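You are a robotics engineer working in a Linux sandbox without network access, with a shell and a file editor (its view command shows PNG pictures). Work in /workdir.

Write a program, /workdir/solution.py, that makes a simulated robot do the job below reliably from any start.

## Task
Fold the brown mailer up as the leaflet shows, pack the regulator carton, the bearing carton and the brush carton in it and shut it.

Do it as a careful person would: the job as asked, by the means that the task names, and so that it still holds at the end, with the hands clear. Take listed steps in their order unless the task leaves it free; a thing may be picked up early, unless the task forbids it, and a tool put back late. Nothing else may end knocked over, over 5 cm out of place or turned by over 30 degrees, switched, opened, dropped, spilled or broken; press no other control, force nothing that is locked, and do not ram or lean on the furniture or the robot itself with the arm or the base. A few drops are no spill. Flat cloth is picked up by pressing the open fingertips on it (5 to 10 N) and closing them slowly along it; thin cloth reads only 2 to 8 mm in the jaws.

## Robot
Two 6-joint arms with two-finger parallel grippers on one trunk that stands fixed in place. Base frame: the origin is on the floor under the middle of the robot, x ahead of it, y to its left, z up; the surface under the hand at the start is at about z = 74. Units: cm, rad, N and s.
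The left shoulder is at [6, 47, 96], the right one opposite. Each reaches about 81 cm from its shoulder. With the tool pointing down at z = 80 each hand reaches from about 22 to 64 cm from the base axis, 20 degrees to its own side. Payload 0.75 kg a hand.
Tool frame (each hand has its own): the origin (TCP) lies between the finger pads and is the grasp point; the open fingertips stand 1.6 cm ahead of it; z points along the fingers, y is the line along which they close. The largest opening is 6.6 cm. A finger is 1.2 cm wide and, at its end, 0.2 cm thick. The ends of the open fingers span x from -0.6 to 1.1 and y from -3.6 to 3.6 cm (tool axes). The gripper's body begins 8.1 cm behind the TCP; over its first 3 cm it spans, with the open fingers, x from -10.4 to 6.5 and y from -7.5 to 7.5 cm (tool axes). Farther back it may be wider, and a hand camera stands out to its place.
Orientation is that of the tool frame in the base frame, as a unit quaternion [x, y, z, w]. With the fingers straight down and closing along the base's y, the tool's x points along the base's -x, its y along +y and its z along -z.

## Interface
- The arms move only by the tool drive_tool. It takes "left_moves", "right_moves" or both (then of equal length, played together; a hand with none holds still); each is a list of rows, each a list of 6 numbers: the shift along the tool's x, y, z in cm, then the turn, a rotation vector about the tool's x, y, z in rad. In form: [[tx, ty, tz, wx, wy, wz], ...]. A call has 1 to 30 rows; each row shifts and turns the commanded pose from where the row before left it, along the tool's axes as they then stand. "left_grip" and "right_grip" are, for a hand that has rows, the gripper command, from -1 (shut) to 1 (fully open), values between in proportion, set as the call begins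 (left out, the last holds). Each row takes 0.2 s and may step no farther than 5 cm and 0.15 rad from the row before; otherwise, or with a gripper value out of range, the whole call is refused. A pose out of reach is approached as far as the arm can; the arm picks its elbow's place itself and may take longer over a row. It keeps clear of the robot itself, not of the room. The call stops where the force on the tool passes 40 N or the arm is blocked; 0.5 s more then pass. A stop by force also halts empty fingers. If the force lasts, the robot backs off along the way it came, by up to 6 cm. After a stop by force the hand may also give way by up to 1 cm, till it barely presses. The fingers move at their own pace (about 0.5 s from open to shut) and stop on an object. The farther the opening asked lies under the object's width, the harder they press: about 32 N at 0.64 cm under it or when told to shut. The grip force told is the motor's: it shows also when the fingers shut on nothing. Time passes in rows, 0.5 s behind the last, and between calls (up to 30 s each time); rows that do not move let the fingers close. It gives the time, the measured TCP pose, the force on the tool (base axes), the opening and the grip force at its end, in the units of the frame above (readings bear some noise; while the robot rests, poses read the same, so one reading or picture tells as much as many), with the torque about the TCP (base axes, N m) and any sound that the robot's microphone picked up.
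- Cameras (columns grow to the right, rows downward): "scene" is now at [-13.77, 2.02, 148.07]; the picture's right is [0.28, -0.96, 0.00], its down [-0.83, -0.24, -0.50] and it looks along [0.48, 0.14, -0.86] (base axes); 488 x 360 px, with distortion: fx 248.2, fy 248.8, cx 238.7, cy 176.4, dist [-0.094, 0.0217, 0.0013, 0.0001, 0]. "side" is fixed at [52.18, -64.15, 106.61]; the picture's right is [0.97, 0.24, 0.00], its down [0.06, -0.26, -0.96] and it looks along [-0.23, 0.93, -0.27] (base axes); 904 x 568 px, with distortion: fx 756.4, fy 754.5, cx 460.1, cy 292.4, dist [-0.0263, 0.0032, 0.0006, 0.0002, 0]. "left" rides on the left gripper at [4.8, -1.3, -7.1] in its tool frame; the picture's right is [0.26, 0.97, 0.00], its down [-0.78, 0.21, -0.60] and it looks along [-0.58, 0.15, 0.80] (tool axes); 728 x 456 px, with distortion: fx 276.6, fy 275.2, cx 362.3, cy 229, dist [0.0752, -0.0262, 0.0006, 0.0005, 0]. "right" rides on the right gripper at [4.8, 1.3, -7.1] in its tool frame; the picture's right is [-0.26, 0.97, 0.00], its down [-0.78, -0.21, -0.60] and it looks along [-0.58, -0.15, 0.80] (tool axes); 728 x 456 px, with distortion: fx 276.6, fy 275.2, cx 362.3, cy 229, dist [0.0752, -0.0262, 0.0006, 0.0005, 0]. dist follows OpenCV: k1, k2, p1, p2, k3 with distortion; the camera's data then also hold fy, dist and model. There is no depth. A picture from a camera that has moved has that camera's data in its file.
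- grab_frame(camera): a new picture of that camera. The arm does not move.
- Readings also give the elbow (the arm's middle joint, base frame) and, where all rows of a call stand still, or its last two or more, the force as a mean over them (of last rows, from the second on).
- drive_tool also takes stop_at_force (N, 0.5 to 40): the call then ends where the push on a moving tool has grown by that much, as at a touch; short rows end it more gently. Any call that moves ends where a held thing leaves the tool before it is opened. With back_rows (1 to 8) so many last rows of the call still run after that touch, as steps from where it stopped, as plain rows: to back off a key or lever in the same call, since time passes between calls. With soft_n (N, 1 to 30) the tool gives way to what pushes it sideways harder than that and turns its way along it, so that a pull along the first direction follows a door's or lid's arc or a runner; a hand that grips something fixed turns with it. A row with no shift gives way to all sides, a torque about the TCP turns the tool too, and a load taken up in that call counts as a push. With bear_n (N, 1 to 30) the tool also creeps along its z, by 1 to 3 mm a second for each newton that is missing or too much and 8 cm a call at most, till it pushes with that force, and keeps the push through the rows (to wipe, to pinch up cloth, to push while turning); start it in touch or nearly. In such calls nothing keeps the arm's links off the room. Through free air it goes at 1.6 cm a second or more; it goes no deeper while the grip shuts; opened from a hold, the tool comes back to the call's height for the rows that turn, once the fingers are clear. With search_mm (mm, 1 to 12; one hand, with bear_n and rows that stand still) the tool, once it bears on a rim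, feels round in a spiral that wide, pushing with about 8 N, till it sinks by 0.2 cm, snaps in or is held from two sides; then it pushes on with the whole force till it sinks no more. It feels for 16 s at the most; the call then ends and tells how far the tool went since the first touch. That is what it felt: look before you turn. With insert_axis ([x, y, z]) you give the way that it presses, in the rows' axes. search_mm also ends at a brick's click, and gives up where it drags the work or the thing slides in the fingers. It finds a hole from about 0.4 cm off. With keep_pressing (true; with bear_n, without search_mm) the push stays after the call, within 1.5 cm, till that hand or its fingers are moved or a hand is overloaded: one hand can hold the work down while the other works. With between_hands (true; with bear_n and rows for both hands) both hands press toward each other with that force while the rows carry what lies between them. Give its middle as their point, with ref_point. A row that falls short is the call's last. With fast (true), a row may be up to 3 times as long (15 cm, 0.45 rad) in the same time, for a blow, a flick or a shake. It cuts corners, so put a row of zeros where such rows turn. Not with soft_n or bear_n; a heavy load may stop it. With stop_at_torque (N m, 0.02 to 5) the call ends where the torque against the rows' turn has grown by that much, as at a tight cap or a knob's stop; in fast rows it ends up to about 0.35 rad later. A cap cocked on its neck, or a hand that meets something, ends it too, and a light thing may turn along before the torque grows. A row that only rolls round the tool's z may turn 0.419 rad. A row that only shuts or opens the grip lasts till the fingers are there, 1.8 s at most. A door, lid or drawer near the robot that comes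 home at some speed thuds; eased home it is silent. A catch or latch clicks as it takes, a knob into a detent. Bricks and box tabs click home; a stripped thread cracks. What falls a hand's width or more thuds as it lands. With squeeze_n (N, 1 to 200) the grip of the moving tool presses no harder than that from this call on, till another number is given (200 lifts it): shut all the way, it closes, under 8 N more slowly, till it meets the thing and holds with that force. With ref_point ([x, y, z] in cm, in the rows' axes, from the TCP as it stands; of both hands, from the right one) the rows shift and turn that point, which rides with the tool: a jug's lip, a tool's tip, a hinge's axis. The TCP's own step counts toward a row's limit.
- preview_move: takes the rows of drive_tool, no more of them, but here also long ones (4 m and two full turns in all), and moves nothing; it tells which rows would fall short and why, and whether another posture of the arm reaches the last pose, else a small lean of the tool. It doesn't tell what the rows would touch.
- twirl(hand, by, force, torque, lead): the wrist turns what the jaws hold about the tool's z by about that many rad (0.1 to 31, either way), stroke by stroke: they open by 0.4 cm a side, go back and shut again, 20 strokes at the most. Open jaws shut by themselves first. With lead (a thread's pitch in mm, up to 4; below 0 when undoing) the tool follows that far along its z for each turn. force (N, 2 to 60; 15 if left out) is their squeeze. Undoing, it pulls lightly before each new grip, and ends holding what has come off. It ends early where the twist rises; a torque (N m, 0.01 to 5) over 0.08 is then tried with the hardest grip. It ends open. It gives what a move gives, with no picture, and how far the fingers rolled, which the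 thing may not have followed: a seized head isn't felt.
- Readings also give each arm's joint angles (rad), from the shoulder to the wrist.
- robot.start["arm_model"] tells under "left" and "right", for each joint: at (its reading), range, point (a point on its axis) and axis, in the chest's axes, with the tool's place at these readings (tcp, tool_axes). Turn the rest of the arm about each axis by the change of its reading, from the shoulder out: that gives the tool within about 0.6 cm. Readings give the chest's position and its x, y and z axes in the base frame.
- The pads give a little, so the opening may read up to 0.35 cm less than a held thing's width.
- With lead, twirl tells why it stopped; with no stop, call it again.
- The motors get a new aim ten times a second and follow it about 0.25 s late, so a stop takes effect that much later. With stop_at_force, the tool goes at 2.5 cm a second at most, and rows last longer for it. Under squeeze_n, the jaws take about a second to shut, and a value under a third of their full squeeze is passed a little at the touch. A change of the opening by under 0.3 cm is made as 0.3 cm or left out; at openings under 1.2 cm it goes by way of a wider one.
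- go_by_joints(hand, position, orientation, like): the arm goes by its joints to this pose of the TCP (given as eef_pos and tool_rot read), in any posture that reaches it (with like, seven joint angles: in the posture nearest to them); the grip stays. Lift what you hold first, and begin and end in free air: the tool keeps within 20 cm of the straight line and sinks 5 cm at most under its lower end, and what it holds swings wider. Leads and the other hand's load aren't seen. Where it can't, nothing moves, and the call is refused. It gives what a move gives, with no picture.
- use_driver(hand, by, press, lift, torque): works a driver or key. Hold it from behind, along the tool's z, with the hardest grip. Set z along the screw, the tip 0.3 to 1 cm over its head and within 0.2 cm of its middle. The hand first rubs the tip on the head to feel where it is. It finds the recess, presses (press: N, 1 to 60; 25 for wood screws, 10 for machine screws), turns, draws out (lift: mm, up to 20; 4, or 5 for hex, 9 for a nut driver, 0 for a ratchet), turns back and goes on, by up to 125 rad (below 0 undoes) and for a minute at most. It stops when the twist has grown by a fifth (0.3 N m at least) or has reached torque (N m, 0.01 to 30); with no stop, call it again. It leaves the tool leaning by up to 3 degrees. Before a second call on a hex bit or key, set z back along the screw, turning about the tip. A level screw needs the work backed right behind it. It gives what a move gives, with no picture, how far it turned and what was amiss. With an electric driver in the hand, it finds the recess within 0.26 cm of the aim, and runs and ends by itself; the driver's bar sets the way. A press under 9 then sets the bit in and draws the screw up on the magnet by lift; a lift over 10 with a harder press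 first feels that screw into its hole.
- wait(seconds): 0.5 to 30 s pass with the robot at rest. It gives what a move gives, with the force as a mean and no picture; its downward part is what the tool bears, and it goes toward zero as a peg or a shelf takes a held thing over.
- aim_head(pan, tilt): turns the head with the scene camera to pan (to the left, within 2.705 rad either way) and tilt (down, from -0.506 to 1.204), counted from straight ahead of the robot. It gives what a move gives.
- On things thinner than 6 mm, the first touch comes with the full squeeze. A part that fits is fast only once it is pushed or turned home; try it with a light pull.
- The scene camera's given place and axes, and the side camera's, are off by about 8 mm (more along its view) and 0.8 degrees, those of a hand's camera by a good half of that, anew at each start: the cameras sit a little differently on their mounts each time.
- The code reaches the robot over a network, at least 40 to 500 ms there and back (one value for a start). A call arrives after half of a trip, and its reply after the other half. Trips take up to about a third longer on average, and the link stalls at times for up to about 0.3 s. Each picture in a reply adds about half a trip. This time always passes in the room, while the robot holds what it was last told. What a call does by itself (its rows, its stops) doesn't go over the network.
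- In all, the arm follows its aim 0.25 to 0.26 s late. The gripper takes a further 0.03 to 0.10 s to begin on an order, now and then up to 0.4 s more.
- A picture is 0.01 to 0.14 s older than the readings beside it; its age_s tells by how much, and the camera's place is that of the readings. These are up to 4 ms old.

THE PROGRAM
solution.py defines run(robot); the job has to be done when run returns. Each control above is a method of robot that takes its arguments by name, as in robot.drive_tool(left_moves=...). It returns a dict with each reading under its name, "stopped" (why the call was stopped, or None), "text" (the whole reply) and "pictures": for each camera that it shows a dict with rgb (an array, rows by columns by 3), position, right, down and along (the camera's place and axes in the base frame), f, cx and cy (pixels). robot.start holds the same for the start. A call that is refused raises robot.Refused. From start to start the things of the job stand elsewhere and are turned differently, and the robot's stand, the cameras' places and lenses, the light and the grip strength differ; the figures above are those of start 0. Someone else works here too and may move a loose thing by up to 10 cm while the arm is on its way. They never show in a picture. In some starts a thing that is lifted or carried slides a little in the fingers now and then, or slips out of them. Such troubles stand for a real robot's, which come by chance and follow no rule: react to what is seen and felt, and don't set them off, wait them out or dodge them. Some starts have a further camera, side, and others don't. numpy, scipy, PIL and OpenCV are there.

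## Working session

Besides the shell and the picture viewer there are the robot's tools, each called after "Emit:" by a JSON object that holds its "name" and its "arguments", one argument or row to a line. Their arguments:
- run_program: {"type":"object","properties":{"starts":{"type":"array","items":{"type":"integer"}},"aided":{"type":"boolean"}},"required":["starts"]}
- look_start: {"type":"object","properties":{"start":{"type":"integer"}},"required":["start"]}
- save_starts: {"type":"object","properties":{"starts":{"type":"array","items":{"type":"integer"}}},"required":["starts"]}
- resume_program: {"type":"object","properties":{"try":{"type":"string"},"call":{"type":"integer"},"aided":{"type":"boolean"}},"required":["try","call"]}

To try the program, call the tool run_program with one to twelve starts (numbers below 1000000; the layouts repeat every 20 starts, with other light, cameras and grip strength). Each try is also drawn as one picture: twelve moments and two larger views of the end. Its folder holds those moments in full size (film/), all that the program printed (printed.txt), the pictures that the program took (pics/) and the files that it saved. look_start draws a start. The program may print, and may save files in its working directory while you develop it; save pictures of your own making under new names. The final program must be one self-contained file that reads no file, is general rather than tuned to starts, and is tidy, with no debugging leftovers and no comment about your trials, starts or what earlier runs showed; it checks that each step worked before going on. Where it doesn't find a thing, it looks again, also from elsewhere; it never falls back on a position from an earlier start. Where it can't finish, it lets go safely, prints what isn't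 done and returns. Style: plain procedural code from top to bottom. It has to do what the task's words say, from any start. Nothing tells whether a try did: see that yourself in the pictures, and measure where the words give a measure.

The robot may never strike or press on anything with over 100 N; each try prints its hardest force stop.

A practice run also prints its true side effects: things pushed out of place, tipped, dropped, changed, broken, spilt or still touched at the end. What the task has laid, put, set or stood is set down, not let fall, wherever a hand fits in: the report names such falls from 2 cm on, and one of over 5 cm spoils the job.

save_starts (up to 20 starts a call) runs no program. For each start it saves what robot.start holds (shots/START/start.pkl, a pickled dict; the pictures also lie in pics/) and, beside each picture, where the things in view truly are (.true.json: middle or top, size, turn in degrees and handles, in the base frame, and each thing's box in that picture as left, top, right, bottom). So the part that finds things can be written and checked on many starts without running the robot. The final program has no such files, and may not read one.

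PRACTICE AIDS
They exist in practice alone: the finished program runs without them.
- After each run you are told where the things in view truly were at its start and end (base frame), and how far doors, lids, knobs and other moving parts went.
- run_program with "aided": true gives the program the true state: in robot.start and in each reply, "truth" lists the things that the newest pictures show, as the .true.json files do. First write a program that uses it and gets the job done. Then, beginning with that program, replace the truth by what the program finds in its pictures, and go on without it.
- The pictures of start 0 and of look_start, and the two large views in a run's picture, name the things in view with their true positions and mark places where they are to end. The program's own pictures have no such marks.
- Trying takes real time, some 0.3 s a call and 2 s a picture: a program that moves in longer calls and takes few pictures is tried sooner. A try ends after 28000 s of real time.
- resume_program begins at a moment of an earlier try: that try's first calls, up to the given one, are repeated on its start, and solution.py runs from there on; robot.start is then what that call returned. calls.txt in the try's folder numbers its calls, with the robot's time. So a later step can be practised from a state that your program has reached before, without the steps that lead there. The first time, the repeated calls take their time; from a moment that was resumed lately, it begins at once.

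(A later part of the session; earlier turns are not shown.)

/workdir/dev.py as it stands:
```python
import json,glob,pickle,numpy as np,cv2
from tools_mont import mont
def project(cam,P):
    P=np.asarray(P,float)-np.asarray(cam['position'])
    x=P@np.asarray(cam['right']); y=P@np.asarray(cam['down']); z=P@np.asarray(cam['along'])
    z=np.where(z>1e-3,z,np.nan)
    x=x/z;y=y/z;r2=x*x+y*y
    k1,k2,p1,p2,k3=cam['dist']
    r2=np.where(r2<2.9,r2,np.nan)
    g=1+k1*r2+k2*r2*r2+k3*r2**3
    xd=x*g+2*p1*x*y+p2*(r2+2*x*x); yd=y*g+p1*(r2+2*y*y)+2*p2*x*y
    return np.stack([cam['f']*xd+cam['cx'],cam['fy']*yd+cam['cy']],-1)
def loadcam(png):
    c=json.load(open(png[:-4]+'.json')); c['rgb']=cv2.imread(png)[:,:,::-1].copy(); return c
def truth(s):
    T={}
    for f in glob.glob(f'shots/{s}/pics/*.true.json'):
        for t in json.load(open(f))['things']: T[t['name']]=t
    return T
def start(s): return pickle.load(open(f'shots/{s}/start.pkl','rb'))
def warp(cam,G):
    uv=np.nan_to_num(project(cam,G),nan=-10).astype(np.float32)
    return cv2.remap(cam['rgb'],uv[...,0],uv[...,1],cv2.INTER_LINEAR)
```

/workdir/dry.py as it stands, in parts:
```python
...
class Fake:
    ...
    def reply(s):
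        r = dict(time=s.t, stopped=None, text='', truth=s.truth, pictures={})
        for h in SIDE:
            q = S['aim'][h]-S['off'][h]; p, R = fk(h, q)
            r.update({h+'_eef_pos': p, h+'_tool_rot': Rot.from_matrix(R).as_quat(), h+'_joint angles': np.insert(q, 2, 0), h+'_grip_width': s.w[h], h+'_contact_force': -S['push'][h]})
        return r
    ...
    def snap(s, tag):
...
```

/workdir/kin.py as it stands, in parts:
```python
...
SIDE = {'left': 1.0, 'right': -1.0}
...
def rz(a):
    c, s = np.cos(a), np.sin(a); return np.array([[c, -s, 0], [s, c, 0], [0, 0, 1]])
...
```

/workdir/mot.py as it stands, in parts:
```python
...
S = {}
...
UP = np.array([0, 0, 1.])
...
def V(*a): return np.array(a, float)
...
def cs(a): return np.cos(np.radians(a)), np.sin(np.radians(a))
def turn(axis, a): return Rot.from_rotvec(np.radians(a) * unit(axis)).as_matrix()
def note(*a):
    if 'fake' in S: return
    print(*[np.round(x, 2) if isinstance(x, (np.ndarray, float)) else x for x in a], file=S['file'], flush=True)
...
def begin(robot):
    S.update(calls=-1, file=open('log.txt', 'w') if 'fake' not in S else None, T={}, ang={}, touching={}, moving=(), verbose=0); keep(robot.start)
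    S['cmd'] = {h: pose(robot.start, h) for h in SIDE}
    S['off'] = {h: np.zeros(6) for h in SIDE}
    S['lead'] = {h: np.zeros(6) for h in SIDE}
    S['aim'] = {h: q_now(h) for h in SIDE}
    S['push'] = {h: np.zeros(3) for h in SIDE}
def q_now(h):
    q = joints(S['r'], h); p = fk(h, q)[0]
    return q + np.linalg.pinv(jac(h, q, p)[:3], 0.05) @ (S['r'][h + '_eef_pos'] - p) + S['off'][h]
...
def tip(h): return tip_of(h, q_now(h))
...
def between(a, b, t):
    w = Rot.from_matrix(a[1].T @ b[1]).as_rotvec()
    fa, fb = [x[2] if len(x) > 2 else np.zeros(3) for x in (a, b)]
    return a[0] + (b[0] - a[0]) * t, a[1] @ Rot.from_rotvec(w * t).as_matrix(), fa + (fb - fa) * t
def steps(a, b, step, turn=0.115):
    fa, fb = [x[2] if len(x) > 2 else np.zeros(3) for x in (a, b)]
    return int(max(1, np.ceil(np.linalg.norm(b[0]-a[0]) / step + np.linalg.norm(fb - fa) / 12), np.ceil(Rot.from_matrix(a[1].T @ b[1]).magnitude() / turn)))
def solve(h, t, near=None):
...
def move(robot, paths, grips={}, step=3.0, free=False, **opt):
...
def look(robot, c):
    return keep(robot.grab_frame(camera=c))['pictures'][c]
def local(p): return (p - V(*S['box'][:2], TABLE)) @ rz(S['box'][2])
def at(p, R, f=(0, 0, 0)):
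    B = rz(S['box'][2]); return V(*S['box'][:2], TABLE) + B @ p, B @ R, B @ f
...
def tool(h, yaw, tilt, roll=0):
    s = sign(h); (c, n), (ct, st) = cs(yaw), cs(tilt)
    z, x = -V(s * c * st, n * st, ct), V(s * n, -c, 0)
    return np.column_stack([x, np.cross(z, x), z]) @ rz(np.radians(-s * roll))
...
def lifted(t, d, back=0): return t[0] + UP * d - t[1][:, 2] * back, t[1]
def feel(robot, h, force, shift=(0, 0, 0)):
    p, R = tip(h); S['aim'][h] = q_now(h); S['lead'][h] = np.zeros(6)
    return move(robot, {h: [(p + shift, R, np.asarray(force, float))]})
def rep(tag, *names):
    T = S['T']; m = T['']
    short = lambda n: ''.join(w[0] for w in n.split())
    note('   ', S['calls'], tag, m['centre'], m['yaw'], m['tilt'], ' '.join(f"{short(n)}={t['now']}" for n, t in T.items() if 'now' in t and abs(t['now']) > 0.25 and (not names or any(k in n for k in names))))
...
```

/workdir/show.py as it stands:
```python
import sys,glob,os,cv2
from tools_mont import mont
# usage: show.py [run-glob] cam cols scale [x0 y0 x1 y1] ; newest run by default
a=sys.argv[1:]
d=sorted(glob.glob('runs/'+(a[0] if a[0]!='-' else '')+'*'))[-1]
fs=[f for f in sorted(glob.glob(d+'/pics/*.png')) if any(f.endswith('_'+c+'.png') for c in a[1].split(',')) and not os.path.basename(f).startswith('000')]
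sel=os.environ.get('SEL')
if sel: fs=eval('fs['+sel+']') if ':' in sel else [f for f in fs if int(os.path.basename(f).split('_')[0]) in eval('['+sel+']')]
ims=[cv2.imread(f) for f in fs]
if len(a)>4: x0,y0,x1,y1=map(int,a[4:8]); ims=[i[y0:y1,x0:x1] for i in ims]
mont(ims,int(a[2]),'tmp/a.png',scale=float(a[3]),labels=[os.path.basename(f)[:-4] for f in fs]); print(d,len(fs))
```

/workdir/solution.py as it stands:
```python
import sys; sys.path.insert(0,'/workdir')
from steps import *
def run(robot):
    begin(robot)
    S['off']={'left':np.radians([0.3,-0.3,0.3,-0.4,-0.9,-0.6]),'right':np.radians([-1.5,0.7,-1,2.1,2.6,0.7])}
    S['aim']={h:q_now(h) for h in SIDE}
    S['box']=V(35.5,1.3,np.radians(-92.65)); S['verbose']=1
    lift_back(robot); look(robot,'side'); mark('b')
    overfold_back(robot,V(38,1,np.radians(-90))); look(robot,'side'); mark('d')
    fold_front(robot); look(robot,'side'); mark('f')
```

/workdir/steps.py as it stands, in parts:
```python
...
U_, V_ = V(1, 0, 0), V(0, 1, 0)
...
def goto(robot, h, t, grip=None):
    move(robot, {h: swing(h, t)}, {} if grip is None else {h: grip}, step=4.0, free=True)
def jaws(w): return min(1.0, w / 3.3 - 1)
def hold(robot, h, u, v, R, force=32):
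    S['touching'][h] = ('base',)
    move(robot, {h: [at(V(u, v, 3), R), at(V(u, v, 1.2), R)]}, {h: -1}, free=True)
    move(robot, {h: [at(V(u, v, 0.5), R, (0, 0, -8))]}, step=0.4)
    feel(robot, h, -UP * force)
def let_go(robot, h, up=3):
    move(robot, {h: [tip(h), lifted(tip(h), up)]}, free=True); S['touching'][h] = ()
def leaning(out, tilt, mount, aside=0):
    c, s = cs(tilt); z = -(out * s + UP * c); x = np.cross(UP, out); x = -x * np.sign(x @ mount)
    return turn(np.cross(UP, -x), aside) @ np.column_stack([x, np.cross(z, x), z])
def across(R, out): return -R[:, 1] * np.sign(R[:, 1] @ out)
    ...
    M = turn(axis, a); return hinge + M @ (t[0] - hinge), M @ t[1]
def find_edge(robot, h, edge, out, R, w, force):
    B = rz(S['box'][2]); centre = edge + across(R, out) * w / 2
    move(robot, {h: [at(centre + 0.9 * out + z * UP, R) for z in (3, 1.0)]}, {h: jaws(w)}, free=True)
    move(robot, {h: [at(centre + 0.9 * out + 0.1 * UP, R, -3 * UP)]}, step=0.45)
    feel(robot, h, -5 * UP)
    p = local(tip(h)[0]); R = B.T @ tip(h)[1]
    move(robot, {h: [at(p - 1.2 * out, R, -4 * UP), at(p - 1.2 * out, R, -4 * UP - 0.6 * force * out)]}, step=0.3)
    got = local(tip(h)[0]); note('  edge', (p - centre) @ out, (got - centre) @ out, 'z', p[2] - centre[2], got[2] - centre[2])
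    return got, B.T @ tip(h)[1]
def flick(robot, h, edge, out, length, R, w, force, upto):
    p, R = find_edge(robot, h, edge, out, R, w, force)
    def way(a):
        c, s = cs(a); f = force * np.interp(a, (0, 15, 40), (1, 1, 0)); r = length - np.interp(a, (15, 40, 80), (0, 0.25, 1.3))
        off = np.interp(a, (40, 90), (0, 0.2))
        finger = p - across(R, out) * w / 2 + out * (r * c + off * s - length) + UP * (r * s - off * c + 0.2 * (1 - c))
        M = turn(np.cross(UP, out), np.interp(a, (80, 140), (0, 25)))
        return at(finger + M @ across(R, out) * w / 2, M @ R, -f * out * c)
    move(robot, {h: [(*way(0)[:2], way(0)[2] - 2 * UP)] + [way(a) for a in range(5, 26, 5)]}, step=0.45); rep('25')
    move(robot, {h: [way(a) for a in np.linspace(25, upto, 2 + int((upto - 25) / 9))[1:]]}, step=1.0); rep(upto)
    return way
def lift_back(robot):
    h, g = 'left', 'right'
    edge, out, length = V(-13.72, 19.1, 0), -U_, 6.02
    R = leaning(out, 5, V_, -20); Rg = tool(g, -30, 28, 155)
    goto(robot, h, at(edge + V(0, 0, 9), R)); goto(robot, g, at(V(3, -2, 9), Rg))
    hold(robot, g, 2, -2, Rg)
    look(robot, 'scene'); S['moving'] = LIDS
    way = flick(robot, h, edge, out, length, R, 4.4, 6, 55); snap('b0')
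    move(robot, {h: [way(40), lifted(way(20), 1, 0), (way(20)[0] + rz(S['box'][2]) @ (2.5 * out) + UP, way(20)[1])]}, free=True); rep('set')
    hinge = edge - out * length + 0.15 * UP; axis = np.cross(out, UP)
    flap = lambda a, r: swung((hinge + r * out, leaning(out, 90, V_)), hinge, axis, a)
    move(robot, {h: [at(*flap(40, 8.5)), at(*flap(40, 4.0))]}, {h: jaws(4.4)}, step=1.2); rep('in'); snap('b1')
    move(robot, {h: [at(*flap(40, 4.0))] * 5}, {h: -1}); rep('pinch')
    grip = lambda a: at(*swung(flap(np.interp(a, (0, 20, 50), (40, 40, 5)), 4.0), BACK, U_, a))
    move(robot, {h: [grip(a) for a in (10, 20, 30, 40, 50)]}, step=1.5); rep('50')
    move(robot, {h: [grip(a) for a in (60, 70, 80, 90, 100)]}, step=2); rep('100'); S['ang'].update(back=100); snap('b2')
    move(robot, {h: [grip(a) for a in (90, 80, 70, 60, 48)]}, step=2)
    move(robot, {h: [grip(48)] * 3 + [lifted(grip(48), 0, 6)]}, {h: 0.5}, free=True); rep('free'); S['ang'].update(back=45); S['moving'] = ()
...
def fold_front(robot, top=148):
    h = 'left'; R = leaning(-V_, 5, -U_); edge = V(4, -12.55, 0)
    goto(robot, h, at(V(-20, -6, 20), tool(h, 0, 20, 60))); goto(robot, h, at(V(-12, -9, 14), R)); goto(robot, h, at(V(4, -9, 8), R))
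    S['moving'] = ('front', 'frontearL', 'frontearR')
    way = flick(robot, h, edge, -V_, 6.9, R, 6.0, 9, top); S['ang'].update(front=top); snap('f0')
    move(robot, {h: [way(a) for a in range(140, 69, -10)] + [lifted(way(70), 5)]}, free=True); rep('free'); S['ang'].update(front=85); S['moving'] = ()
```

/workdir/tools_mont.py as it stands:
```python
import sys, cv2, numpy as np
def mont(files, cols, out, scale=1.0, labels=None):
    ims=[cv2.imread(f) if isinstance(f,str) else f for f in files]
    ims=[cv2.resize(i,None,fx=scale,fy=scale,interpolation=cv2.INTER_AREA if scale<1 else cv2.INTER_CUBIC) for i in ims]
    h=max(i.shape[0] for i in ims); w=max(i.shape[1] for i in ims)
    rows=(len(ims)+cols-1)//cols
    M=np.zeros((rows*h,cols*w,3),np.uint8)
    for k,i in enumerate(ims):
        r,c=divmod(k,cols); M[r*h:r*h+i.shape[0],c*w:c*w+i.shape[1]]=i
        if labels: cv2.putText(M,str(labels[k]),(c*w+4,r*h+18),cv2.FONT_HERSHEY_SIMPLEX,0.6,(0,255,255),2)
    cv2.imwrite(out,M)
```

```bash
cd /workdir && python - <<'E'
s=open('steps.py').read()
a=s.index("def flick"); b=s.index("def lift_back")
s=s[:a]+'''def flick(robot, h, edge, out, length, R0, w, force, upto, late=np.eye(3)):
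    for top in (38, upto):
        p, R = find_edge(robot, h, edge, out, R0, w, force); finger = p - across(R, out) * w / 2
        def way(a, away=0):
            c, s = cs(a); f = force * np.interp(a, (35, 65), (1, 0)) * (away == 0); r = length + away - np.interp(a, (10, 40, 80), (0, 0.4, 1.3))
            off = np.interp(a, (40, 90), (0, 0.2)); M = between((p, np.eye(3)), (p, late), np.interp(a, (80, 140), (0, 1)))[1]
            return at(finger + out * (r * c + off * s - length) + UP * (r * s - off * c + 0.2 * (1 - c)) + M @ across(R, out) * w / 2, M @ R, -f * (out * c + UP * s * 0.7))
        move(robot, {h: [(*way(0)[:2], way(0)[2] - 2 * UP)] + [way(a) for a in (5, 10, 17, 24, 31, 38)]}, step=0.5); rep('38')
        if top == 38:
            move(robot, {h: [way(a) for a in (28, 20)] + [way(20, 1.2)]}, step=1, free=True); rep('set')
    move(robot, {h: [way(a) for a in np.linspace(38, upto, 2 + int((upto - 38) / 9))[1:]]}, step=1.2); rep(upto)
    return way
'''+s[b:]
s=s.replace("R, 4.4, 6, 55); snap('b0')","R, 4.4, 6, 72); snap('b0')")
s=s.replace("move(robot, {h: [way(40), lifted(way(20), 1, 0), (way(20)[0] + rz(S['box'][2]) @ (2.5 * out) + UP, way(20)[1])]}, free=True); rep('set')","move(robot, {h: [way(55, 0.01), way(40, 0.5), way(30, 3.5)]}, free=True); rep('set')")
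s=s.replace("{h: -1}); rep('pinch')","{h: -1}); rep('pinch'); assert 'fake' in S or S['r'][h + '_grip_width'] > 0.02")
s=s.replace("R, 6.0, 9, top)","R, 6.0, 9, top, turn(U_, 25) @ turn(UP, -25))")
s=s.replace("tool(g, -30, 28, 155)","tool(g, -40, 32, 185)").replace("hold(robot, g, 2, -2, Rg)","hold(robot, g, 2, -1, Rg)").replace("(60, 70, 80, 90, 100)","(60, 70, 80, 90, 96)").replace("update(back=100)","update(back=96)").replace("grip(45","grip(42").replace("held(45","held(42").replace("back=45","back=42")
open('steps.py','w').write(s)
E
sed -i 's/V(38,1,/V(38.5,1,/' solution.py; python dry.py 10
```

```text
   snap b0 {}
   snap b1 {}
   snap b2 {'lf:wingL': -0.1}
   snap d0 {}
   call 41 after b {'l:table': 1.0}
   snap d1 {'lf:lid': 0.7, 'lf:tuck': -0.1, 'rf:backearR': 0.9}
   snap f0 {'lf:front': 0.1}
time 141 calls 61
```

Emit:
{"name": "run_program", "arguments": {
  "starts": [10],
  "aided": true
}}

```text
start 10: the program crashed; ended at 36 s after 21 calls; force stops 0; side effects: mailer is still touched; picture: runs/018_start10/film.png
truly, at the start (base frame, cm): brown mailer middle [35.5, 1.3, 74.1], turned -93.0 degrees; regulator carton middle [36.8, -30.8, 75.0], turned 1.0 degrees; brown mailer inside top [35.9, 1.3, 74.3], turned -93.0 degrees; bearing carton middle [62.8, -21.8, 74.8], turned 87.0 degrees; brush carton middle [48.1, -28.0, 74.8], turned 67.0 degrees; brown mailer front wall middle [26.4, 1.7, 74.1], turned to -0.0 degrees (shut 90.0, open 0.0); brown mailer back wall middle [44.6, 0.9, 74.1], turned to -0.0 degrees (shut 90.0, open 0.0); brown mailer right outer wall middle [34.9, -10.9, 74.1], turned to -0.0 degrees (shut 90.0, open 0.0); brown mailer left outer wall middle [36.0, 13.6, 74.1], turned to -0.0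 degrees (shut 90.0, open 0.0); large heat sink middle [39.2, -43.3, 75.4], turned -84.0 degrees; brown mailer right front ear middle [26.0, -9.3, 74.1], turned to -0.0 degrees (shut 90.0, open 0.0); brown mailer right back ear middle [43.9, -10.1, 74.1], turned to 0.0 degrees (shut 90.0, open 0.0); brown mailer left front ear middle [27.0, 12.7, 74.1], turned to -0.0 degrees (shut 90.0, open 0.0); lead frame middle [49.9, -44.6, 74.4], turned -98.0 degrees; brown mailer left back ear middle [44.9, 11.9, 74.1], turned to 0.0 degrees (shut 90.0, open 0.0); brown mailer right wall top middle [34.8, -14.7, 74.1], turned to 0.0 degrees (shut 90.0, open 0.0)
truly, at the end (base frame, cm): brown mailer middle [35.5, 1.3, 74.1], turned -93.0 degrees; regulator carton middle [36.8, -30.8, 75.0], turned 1.0 degrees; brown mailer inside top [35.9, 1.3, 74.3], turned -93.0 degrees; bearing carton middle [62.8, -21.8, 74.8], turned 87.0 degrees; brush carton middle [48.1, -28.0, 74.8], turned 67.0 degrees; brown mailer left lid wing middle [53.9, 10.8, 74.2], turned to 1.2 degrees (shut 90.0, open 0.0); brown mailer front wall middle [26.4, 1.7, 74.2], turned to 0.0 degrees (shut 90.0, open 0.0); brown mailer right outer wall middle [34.9, -11.0, 74.1], turned to 0.0 degrees (shut 90.0, open 0.0); brown mailer right front ear middle [26.0, -9.3, 74.2], turned to 0.0 degrees (shut 90.0, open 0.0); brown mailer left back ear middle [44.9, 11.9, 74.2], turned to 0.0 degrees (shut 90.0, open 0.0); brown mailer back wall middle [44.6, 0.9, 74.1], turned to 0.0 degrees (shut 90.0, open 0.0); brown mailer lid middle [53.5, 0.5, 74.2], turned to -0.0 degrees (shut 90.0, open 0.0); brown mailer right wall top middle [34.7, -14.7, 74.2], turned to -0.0 degrees (shut 90.0, open 0.0); brown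 mailer right back ear middle [43.9, -10.1, 74.1], turned to 0.0 degrees (shut 90.0, open 0.0); brown mailer tuck flap middle [62.0, 0.1, 74.2], turned to 0.0 degrees (shut 90.0, open 0.0); brown mailer left outer wall middle [36.0, 13.6, 74.1], turned to 0.0 degrees (shut 90.0, open 0.0)
truly, parts that move: brown mailer front wall turns from 90 (shut) to 0 (open) degrees: -0 at the start, -0 to -0 on the way, 0 at the end; brown mailer back wall turns from 90 (shut) to 0 (open) degrees: -0 at the start, -0 to -0 on the way, 0 at the end; brown mailer right outer wall turns from 90 (shut) to 0 (open) degrees: -0 at the start, -0 to -0 on the way, 0 at the end; brown mailer left outer wall turns from 90 (shut) to 0 (open) degrees: -0 at the start, -0 to -0 on the way, 0 at the end; brown mailer right front ear turns from 90 (shut) to 0 (open) degrees: -0 at the start, -0 to -0 on the way, 0 at the end; brown mailer right back ear turns from 90 (shut) to 0 (open) degrees: 0 at the start, 0 to 0 on the way, 0 at the end; brown mailer left front ear turns from 90 (shut) to 0 (open) degrees: -0 at the start, -0 to -0 on the way, 0 at the end; brown mailer left back ear turns from 90 (shut) to 0 (open) degrees: 0 at the start, 0 to 0 on the way, 0 at the end
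Traceback (most recent call last):
  File "solution.py", line 8, in run
    lift_back(robot); look(robot,'side'); mark('b')
    ~~~~~~~~~^^^^^^^
  File "/workdir/steps.py", line 55, in lift_back
    move(robot, {h: [at(*flap(40, 4.0))] * 5}, {h: -1}); rep('pinch'); assert 'fake' in S or S['r'][h + '_grip_width'] > 0.02
                                                                              ^^^^^^^^^^^^^^^^^^^^^^^^^^^^^^^^^^^^^^^^^^^^^^^
AssertionError
```

```bash
cd /workdir && cat runs/018*/log.txt | cut -c1-200 | tail -n +8; python show.py - side 3 0.6
```

```text
9 l aim [-12.12  19.19   0.66] err [-0.01 -0.01 -0.01] F [-1. -2.  7.] w 4.41
10 l aim [-10.93  19.17   0.65] err [-0.63  0.13 -0.03] F [-6. -2.  4.] w 4.46
  edge 0.6 0.03 z 0.47 0.44
11 l aim [-9.99 19.3   4.14] err [ 1.62 -1.27 -0.31] F [-0. -2. -2.] w 4.39
    11 38 [35.5, 1.3, 74.1] -93.0 0 llw=0.8
12 l aim [-12.2   19.3    3.06] err [-0.04 -0.22 -0.67] F [ 4.  6. -2.] w 4.39
    12 set [35.5, 1.3, 74.1] -93.0 0 llw=0.8
13 l aim [-12.43  19.03   1.18] err [0.09 0.16 0.7 ] F [1. 0. 2.] w 4.39
14 l aim [-12.43  19.03   0.28] err [-0.07 -0.03  0.34] F [-3. -6. 10.] w 4.42
15 l aim [-12.49  19.01   0.62] err [-0.02 -0.01 -0.01] F [-1. -2.  6.] w 4.39
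16 l aim [-11.32  18.99   0.61] err [-0.07 -0.05 -0.  ] F [-6. -5.  4.] w 4.47
  edge 0.99 -0.15 z 0.43 0.43
17 l aim [-9.81 18.94  4.13] err [ 1.44 -1.26 -0.64] F [-0. -1. -3.] w 4.39
    17 38 [35.5, 1.3, 74.1] -93.0 0 llw=1.3
18 l aim [-7.   18.94  5.37] err [ 0.16 -0.12  0.35] F [-5. -6.  1.] w 4.39
    18 72 [35.5, 1.3, 74.1] -93.0 0 llw=1.3
19 l aim [-13.37  18.94   5.26] err [ 0.12  0.14 -0.25] F [ 4.  7. -2.] w 4.39
    19 set [35.5, 1.3, 74.1] -93.0 0 llw=1.3
20 l aim [-10.76  19.1    2.72] err [0.16 0.11 0.53] F [-2. -5.  1.] w 4.39
    20 in [35.5, 1.3, 74.1] -93.0 0 llw=1.2
21 l aim [-10.76  19.1    2.72] err [0.18 0.33 0.54] F [-2. -5.  1.] w 0.0
    21 pinch [35.5, 1.3, 74.1] -93.0 0 llw=1.2Traceback (most recent call last):
  File "/workdir/show.py", line 11, in <module>
    mont(ims,int(a[2]),'tmp/a.png',scale=float(a[3]),labels=[os.path.basename(f)[:-4] for f in fs]); print(d,len(fs))
    ~~~~^^^^^^^^^^^^^^^^^^^^^^^^^^^^^^^^^^^^^^^^^^^^^^^^^^^^^^^^^^^^^^^^^^^^^^^^^^^^^^^^^^^^^^^^^^^
  File "/workdir/tools_mont.py", line 5, in mont
    h=max(i.shape[0] for i in ims); w=max(i.shape[1] for i in ims)
ValueError: max() iterable argument is empty
```

```bash
cd /workdir && cp solution.py tmp/sol_main.py && cat > solution.py <<'E'
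import sys; sys.path.insert(0,'/workdir')
from steps import *
def trial(robot,h,name,edge,out,L,R,N,w=4.4):
    note('---',h,name,N); B=rz(S['box'][2])
    p,R=find_edge(robot,h,edge,out,R,w,N); rows=[]
    look(robot,h)
    for a in (0,3,6,9,12,12,12,16,20,25,30,36):
        c,s=cs(a)
        move(robot,{h:[at(p+out*(L*c-L)+UP*L*s,R,-N*out-(2*UP if a==0 else 0))]},step=0.5)
        d=local(tip(h)[0])-p; ang=S['T'].get(name,{}).get('now',np.nan); F=S['r'][h+'_contact_force']@B
        note(f"   {a} in {-d@out:.2f} up {d[2]:.2f} ang {ang} slip {d[2]-L*np.sin(np.radians(ang)):.2f} F {F@out:.0f} {F[2]:.0f} w {S['r'][h+'_grip_width']}")
        if a==16: look(robot,h)
        if -d@out>2.5: break
    move(robot,{h:[tip(h),at(p+out+UP*2,R),at(p+out+UP*5,R)]},free=True); rep('set',name)
def run(robot):
    begin(robot)
    S['off']={'left':np.radians([0.3,-0.3,0.3,-0.4,-0.9,-0.6]),'right':np.radians([-1.5,0.7,-1,2.1,2.6,0.7])}
    S['aim']={h:q_now(h) for h in SIDE}
    S['box']=V(35.5,1.3,np.radians(-92.65))
    h,g='left','right'; Rg=tool(g,15,38)
    goto(robot,h,at(V(-14,9,9),leaning(-U_,5,V_))); goto(robot,g,at(V(5,12,8),Rg)); hold(robot,g,5,14,Rg); look(robot,'scene')
    trial(robot,h,'left back ear',V(-13.8,8.3,0),-U_,5.3,leaning(-U_,5,V_),5)
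    trial(robot,h,'left lid wing',V(-13.72,19.1,0),-U_,6.02,leaning(-U_,5,V_,-20),12)
    let_go(robot,g,6)
    h,g=g,h; Rg=tool(g,15,38)
    goto(robot,g,at(V(-5,9,8),Rg)); goto(robot,h,at(V(14,9,9),leaning(U_,5,V_))); hold(robot,g,-5,10,Rg); look(robot,'scene')
    trial(robot,h,'right back ear',V(13.8,8.3,0),U_,5.3,leaning(U_,5,V_),9)
    trial(robot,h,'right lid wing',V(13.72,19.1,0),U_,6.02,leaning(U_,5,V_,-20),8)
    let_go(robot,g,6)
E
python dry.py 10
```

```text
   !!! ROW TOO LONG left [-2.24637, 4.66297, 0.73738, -0.0604, -0.00618, -0.04608]
time 94 calls 90
```

```bash
cd /workdir && sed -i 's|np.linalg.norm(fb - fa) / 12)|np.linalg.norm((fb - fa) * (1, 1, 0.5)) / 7)|' mot.py && python dry.py 10
```

```text
time 95 calls 90
```

Emit:
{"name": "run_program", "arguments": {
  "starts": [10],
  "aided": true
}}

```text
start 10: the program ran to its end; ended at 85 s after 90 calls; force stops 0; side effects: none; picture: runs/019_start10/film.png
truly, at the start (base frame, cm): brown mailer middle [35.5, 1.3, 74.1], turned -93.0 degrees; regulator carton middle [36.8, -30.8, 75.0], turned 1.0 degrees; brown mailer inside top [35.9, 1.3, 74.3], turned -93.0 degrees; bearing carton middle [62.8, -21.8, 74.8], turned 87.0 degrees; brush carton middle [48.1, -28.0, 74.8], turned 67.0 degrees; brown mailer front wall middle [26.4, 1.7, 74.1], turned to -0.0 degrees (shut 90.0, open 0.0); brown mailer back wall middle [44.6, 0.9, 74.1], turned to -0.0 degrees (shut 90.0, open 0.0); brown mailer right outer wall middle [34.9, -10.9, 74.1], turned to -0.0 degrees (shut 90.0, open 0.0); brown mailer left outer wall middle [36.0, 13.6, 74.1], turned to -0.0 degrees (shut 90.0, open 0.0); large heat sink middle [39.2, -43.3, 75.4], turned -84.0 degrees;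 brown mailer right front ear middle [26.0, -9.3, 74.1], turned to -0.0 degrees (shut 90.0, open 0.0); brown mailer right back ear middle [43.9, -10.1, 74.1], turned to 0.0 degrees (shut 90.0, open 0.0); brown mailer left front ear middle [27.0, 12.7, 74.1], turned to -0.0 degrees (shut 90.0, open 0.0); lead frame middle [49.9, -44.6, 74.4], turned -98.0 degrees; brown mailer left back ear middle [44.9, 11.9, 74.1], turned to 0.0 degrees (shut 90.0, open 0.0); brown mailer right wall top middle [34.8, -14.7, 74.1], turned to 0.0 degrees (shut 90.0, open 0.0)
truly, at the end (base frame, cm): brown mailer middle [35.5, 1.3, 74.2], turned -92.0 degrees; regulator carton middle [36.8, -30.8, 75.0], turned 1.0 degrees; brown mailer inside top [35.9, 1.3, 74.3], turned -92.0 degrees; bearing carton middle [62.8, -21.8, 74.8], turned 87.0 degrees; brush carton middle [48.1, -28.0, 74.8], turned 67.0 degrees; brown mailer right lid wing middle [53.0, -9.7, 74.7], turned to 12.3 degrees (shut 90.0, open 0.0); brown mailer left back ear middle [44.9, 11.8, 74.7], turned to 13.3 degrees (shut 90.0, open 0.0); brown mailer back wall middle [44.6, 0.9, 74.2], turned to -0.0 degrees (shut 90.0, open 0.0); brown mailer left lid wing middle [53.9, 10.6, 75.0], turned to 18.3 degrees (shut 90.0, open 0.0); brown mailer right back ear middle [44.0, -9.9, 75.1], turned to 23.1 degrees (shut 90.0, open 0.0); brown mailer lid middle [53.5, 0.5, 74.2], turned to 0.5 degrees (shut 90.0, open 0.0); brown mailer left outer wall middle [36.0, 13.6, 74.2], turned to 0.1 degrees (shut 90.0, open 0.0); brown mailer left wall top middle [36.1, 17.4, 74.2], turned to -0.0 degrees (shut 90.0, open 0.0); brown mailer tuck flap middle [62.0, 0.2, 74.3], turned to 0.0 degrees (shut 90.0, open 0.0); brown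 mailer left inner wall middle [36.3, 21.1, 74.2], turned to -0.0 degrees (shut 90.0, open 0.0); brown mailer right outer wall middle [34.9, -11.0, 74.2], turned to 0.0 degrees (shut 90.0, open 0.0)
truly, parts that move: brown mailer front wall turns from 90 (shut) to 0 (open) degrees: -0 at the start, -0 to -0 on the way, -0 at the end; brown mailer back wall turns from 90 (shut) to 0 (open) degrees: -0 at the start, -0.1 to -0 on the way, -0 at the end; brown mailer right outer wall turns from 90 (shut) to 0 (open) degrees: -0 at the start, -0 to -0 on the way, 0 at the end; brown mailer left outer wall turns from 90 (shut) to 0 (open) degrees: -0 at the start, -0 to 0.1 on the way, 0.1 at the end; brown mailer right front ear turns from 90 (shut) to 0 (open) degrees: -0 at the start, -0 to -0 on the way, -0 at the end; brown mailer right back ear turns from 90 (shut) to 0 (open) degrees: 0 at the start, 0 to 47 on the way, 23.1 at the end; brown mailer left front ear turns from 90 (shut) to 0 (open) degrees: -0 at the start, -0 to -0 on the way, -0 at the end; brown mailer left back ear turns from 90 (shut) to 0 (open) degrees: 0 at the start, 0 to 37.6 on the way, 13.3 at the end
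```

```bash
cd /workdir && cat runs/019*/log.txt | cut -c1-200; python show.py - left,right 4 1.3 230 200 490 400
```

```text
--- left left back ear 5
  edge 0.94 -0.17 z 0.13 0.17
   0 in 0.01 up 0.20 ang 2.3 slip -0.02 F 9 1 w 4.49
   3 in 0.02 up 0.22 ang 2.6 slip -0.02 F 3 -3 w 4.49
   6 in 0.01 up 0.43 ang 5.1 slip -0.04 F 4 -3 w 4.47
   9 in 0.06 up 0.73 ang 8.1 slip -0.02 F 4 -2 w 4.49
   12 in 0.11 up 0.99 ang 11.0 slip -0.03 F 4 -3 w 4.47
   12 in 0.12 up 1.02 ang 11.4 slip -0.03 F 3 -3 w 4.49
   12 in 0.14 up 1.07 ang 11.8 slip -0.02 F 4 -4 w 4.49
   16 in 0.16 up 1.31 ang 14.7 slip -0.04 F 4 -3 w 4.47
   20 in 0.30 up 1.75 ang 20.0 slip -0.06 F 3 -3 w 4.47
   25 in 0.45 up 2.10 ang 24.1 slip -0.06 F 3 -1 w 4.49
   30 in 0.70 up 2.64 ang 30.7 slip -0.06 F 3 -1 w 4.47
   36 in 1.06 up 3.17 ang 37.6 slip -0.06 F 4 -1 w 4.49
    25 set [35.4, 1.3, 74.2] -92.0 0 lbe=13.3
--- left left lid wing 12
  edge 0.89 -0.16 z 0.45 0.46
   0 in 0.08 up 0.01 ang 0.1 slip -0.00 F 14 5 w 4.63
   3 in 0.06 up 0.26 ang 2.8 slip -0.03 F 11 -2 w 4.6
   6 in 0.06 up 0.29 ang 3.0 slip -0.02 F 9 -4 w 4.6
   9 in 0.08 up 0.41 ang 4.1 slip -0.02 F 8 -4 w 4.59
   12 in 0.09 up 0.60 ang 6.0 slip -0.03 F 10 -3 w 4.58
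   12 in 0.10 up 0.64 ang 6.4 slip -0.03 F 9 -3 w 4.58
   12 in 0.09 up 0.68 ang 6.8 slip -0.03 F 9 -3 w 4.59
   16 in 0.14 up 0.91 ang 9.3 slip -0.07 F 10 -3 w 4.59
   20 in 0.23 up 1.30 ang 12.9 slip -0.05 F 10 -2 w 4.59
   25 in 0.45 up 2.07 ang 20.7 slip -0.06 F 11 -1 w 4.6
   30 in 0.73 up 2.77 ang 28.0 slip -0.06 F 11 1 w 4.6
   36 in 1.50 up 3.96 ang 41.4 slip -0.02 F 11 6 w 4.6
    44 set [35.4, 1.3, 74.2] -93.0 0 llw=18.4
--- right right back ear 9
  edge 0.8 0.05 z -0.12 -0.29
   0 in 0.09 up 0.13 ang 1.2 slip 0.02 F 12 2 w 4.56
   3 in 0.06 up 0.19 ang 1.9 slip 0.01 F 12 -2 w 4.56
   6 in 0.05 up 0.24 ang 2.4 slip 0.02 F 9 -4 w 4.56
   9 in 0.11 up 0.35 ang 3.4 slip 0.03 F 8 -4 w 4.59
   12 in 0.11 up 0.67 ang 7.0 slip 0.02 F 8 -4 w 4.58
   12 in 0.12 up 0.70 ang 7.3 slip 0.03 F 9 -4 w 4.58
   12 in 0.12 up 0.72 ang 7.6 slip 0.02 F 9 -3 w 4.58
   16 in 0.15 up 1.00 ang 10.6 slip 0.03 F 10 -2 w 4.56
   20 in 0.22 up 1.33 ang 14.6 slip -0.01 F 11 -3 w 4.56
   25 in 0.45 up 2.05 ang 22.6 slip 0.01 F 11 0 w 4.58
   30 in 0.88 up 2.91 ang 33.2 slip 0.01 F 11 2 w 4.56
   36 in 1.68 up 3.93 ang 47.0 slip 0.05 F 9 6 w 4.51
    70 set [35.5, 1.3, 74.2] -92.0 0 rbe=23.1
--- right right lid wing 8
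  edge 1.03 0.3 z 0.04 -0.02
   0 in 0.05 up 0.08 ang 1.2 slip -0.05 F 11 0 w 4.49
   3 in 0.03 up 0.13 ang 1.6 slip -0.04 F 4 -3 w 4.46
   6 in 0.03 up 0.39 ang 4.2 slip -0.05 F 3 -3 w 4.46
   9 in 0.08 up 0.58 ang 6.0 slip -0.05 F 4 -3 w 4.46
   12 in 0.08 up 0.86 ang 8.3 slip -0.01 F 4 -3 w 4.46
   12 in 0.09 up 0.90 ang 8.5 slip 0.01 F 4 -3 w 4.46
   12 in 0.09 up 0.96 ang 8.8 slip 0.04 F 4 -3 w 4.46
   16 in 0.10 up 1.25 ang 11.0 slip 0.10 F 5 -3 w 4.46
   20 in 0.19 up 1.57 ang 14.3 slip 0.09 F 6 -4 w 4.46
   25 in 0.28 up 1.90 ang 17.6 slip 0.08 F 6 -3 w 4.49
   30 in 0.62 up 2.59 ang 26.1 slip -0.06 F 6 -2 w 4.47
   36 in 1.03 up 3.32 ang 33.9 slip -0.04 F 8 -0 w 4.49
    89 set [35.5, 1.3, 74.2] -92.0 0 rlw=12.3
runs/019_start10 8
```

View /workdir/tmp/a.png

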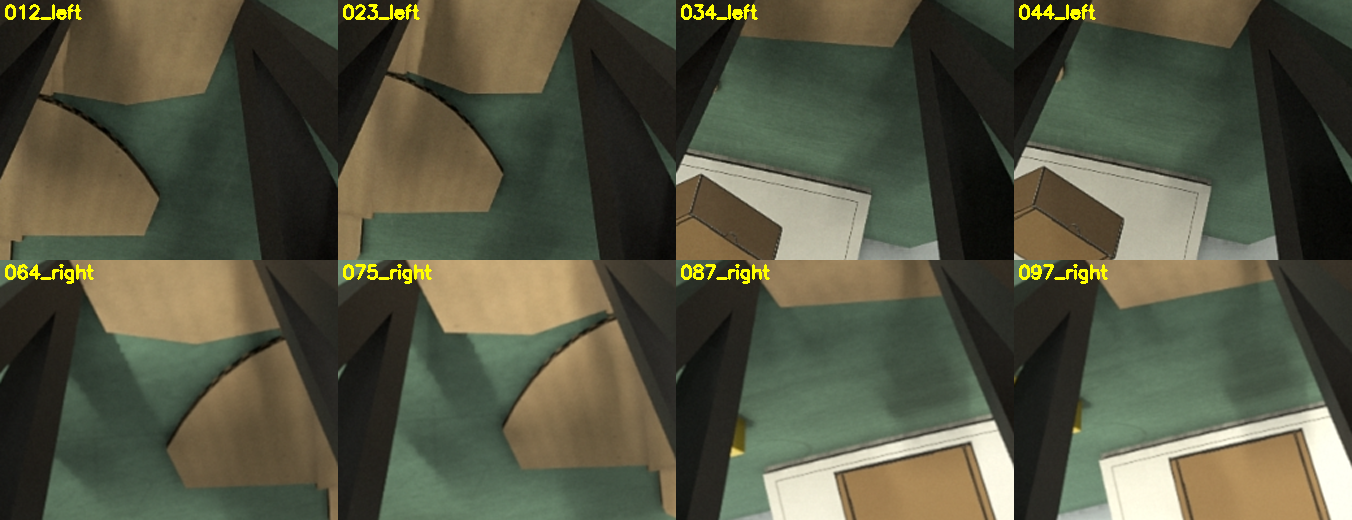

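```bash
cd /workdir
cp tmp/sol_main.py solution.py; python - <<'E'
s=open('steps.py').read()
a=s.index("def find_edge"); b=s.index("def lift_back")
s=s[:a]+'''def width(h): return S['r'][h + '_grip_width']
def find_edge(robot, h, edge, out, R, w, force):
    B = rz(S['box'][2]); centre = edge + across(R, out) * w / 2
    move(robot, {h: [at(centre + 0.9 * out + z * UP, R) for z in (3, 1.0)]}, {h: jaws(w)}, free=True); slack = width(h)
    move(robot, {h: [at(centre + 0.9 * out + 0.1 * UP, R, -3 * UP)]}, step=0.45)
    feel(robot, h, -5 * UP)
    p = local(tip(h)[0]); R = B.T @ tip(h)[1]
    move(robot, {h: [at(p - 1.2 * out, R, -4 * UP), at(p - 1.2 * out, R, -5 * UP - 0.7 * force * out)]}, step=0.3)
    got = local(tip(h)[0]); note('  edge', (p - centre) @ out, (got - centre) @ out, 'z', p[2] - centre[2], got[2] - centre[2], 'load', 50 * (width(h) - slack), S['r'][h + '_finger_force'])
    return got, B.T @ tip(h)[1], slack
def flick(robot, h, edge, out, length, R, w, force):
    p, R, slack = find_edge(robot, h, edge, out, R, w, force)
    way = lambda a: at(p + out * length * (cs(a)[0] - 1) + UP * length * cs(a)[1], R, -force * out * np.interp(a, (20, 36), (1, 0.7)))
    move(robot, {h: [(*way(0)[:2], way(0)[2] - 3 * UP)]})
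    for part in ((4, 8, 12), (16, 20, 25), (30, 36)):
        move(robot, {h: [way(a) for a in part]}, step=0.3); rep(f'{part[-1]} load {50 * (width(h) - slack):.0f}')
    move(robot, {h: [tip(h), at(p + out * 0.3 + UP * 2, R), at(p + out + UP * 1.5, R)]}, step=1, free=True); rep('set')
def fold_over(robot, h, edge, out, length, R, w, upto, late=np.eye(3)):
    centre = edge + across(R, out) * w / 2
    move(robot, {h: [at(centre + 0.9 * out + 0.1 * UP, R, -3 * UP)]}, step=0.45); feel(robot, h, -4 * UP)
    base = edge + UP * (local(tip(h)[0])[2] - centre[2])
    def way(a, away=0):
        c, s = cs(a); f = np.interp(a, (30, 60), (4, 0)) * (away == 0); r = length + away - np.interp(a, (0, 40, 80), (0.4, 0.7, 1.3))
        off = np.interp(a, (40, 90), (0, 0.2)); M = between((base, np.eye(3)), (base, late), np.interp(a, (80, 140), (0, 1)))[1]
        return at(base + out * (r * c + off * s - length) + UP * (r * s - off * c + 0.2 * (1 - c)) + M @ across(R, out) * w / 2, M @ R, -f * out)
    move(robot, {h: [(*way(0)[:2], way(0)[2] - 4 * UP)] + [way(a) for a in (8, 16, 24, 32, 40)]}, step=0.5); rep('40')
    move(robot, {h: [way(a) for a in np.linspace(40, upto, 2 + int((upto - 40) / 9))[1:]]}, step=1.2); rep(upto)
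    return way
'''+s[b:]
s=s.replace("way = flick(robot, h, edge, out, length, R, 4.4, 6, 72)","flick(robot, h, edge, out, length, R, 4.4, 11)\n    way = fold_over(robot, h, edge, out, length, R, 4.4, 70)")
s=s.replace("way = flick(robot, h, edge, -V_, 6.9, R, 6.0, 9, top,","flick(robot, h, edge, -V_, 6.9, R, 6.0, 13)\n    way = fold_over(robot, h, edge, -V_, 6.9, R, 6.0, top,")
s=s.replace("""    goto(robot, h, at(edge + V(0, 0, 9), R)); goto(robot, g, at(V(3, -2, 9), Rg))
    hold(robot, g, 2, -1, Rg)""","""    goto(robot, h, at(edge + V(0, 0, 9), R)); goto(robot, g, at(V(5, 13, 8), tool(g, 15, 38)))
    hold(robot, g, 5, 14, tool(g, 15, 38))""")
s=s.replace("    hinge = edge - out * length + 0.15 * UP;","    let_go(robot, g, 6); goto(robot, g, at(V(3, -2, 9), Rg)); hold(robot, g, 2, -1, Rg)\n    hinge = edge - out * length + 0.15 * UP;")
open('steps.py','w').write(s)
E
sed -i "s/S\['verbose'\]=1/S['verbose']=0/" solution.py; python dry.py 10
```

```text
time 15 calls 10Traceback (most recent call last):
  File "/workdir/dry.py", line 96, in <module>
    try: solution.run(r)
         ~~~~~~~~~~~~^^^
  File "/workdir/solution.py", line 8, in run
    lift_back(robot); look(robot,'side'); mark('b')
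    ~~~~~~~~~^^^^^^^
  File "/workdir/steps.py", line 57, in lift_back
    flick(robot, h, edge, out, length, R, 4.4, 11)
    ~~~~~^^^^^^^^^^^^^^^^^^^^^^^^^^^^^^^^^^^^^^^^^
  File "/workdir/steps.py", line 33, in flick
    p, R, slack = find_edge(robot, h, edge, out, R, w, force)
                  ~~~~~~~~~^^^^^^^^^^^^^^^^^^^^^^^^^^^^^^^^^^
  File "/workdir/steps.py", line 30, in find_edge
    got = local(tip(h)[0]); note('  edge', (p - centre) @ out, (got - centre) @ out, 'z', p[2] - centre[2], got[2] - centre[2], 'load', 50 * (width(h) - slack), S['r'][h + '_finger_force'])
                                                                                                                                                                 ~~~~~~^^^^^^^^^^^^^^^^^^^^^
KeyError: 'left_finger_force'
```

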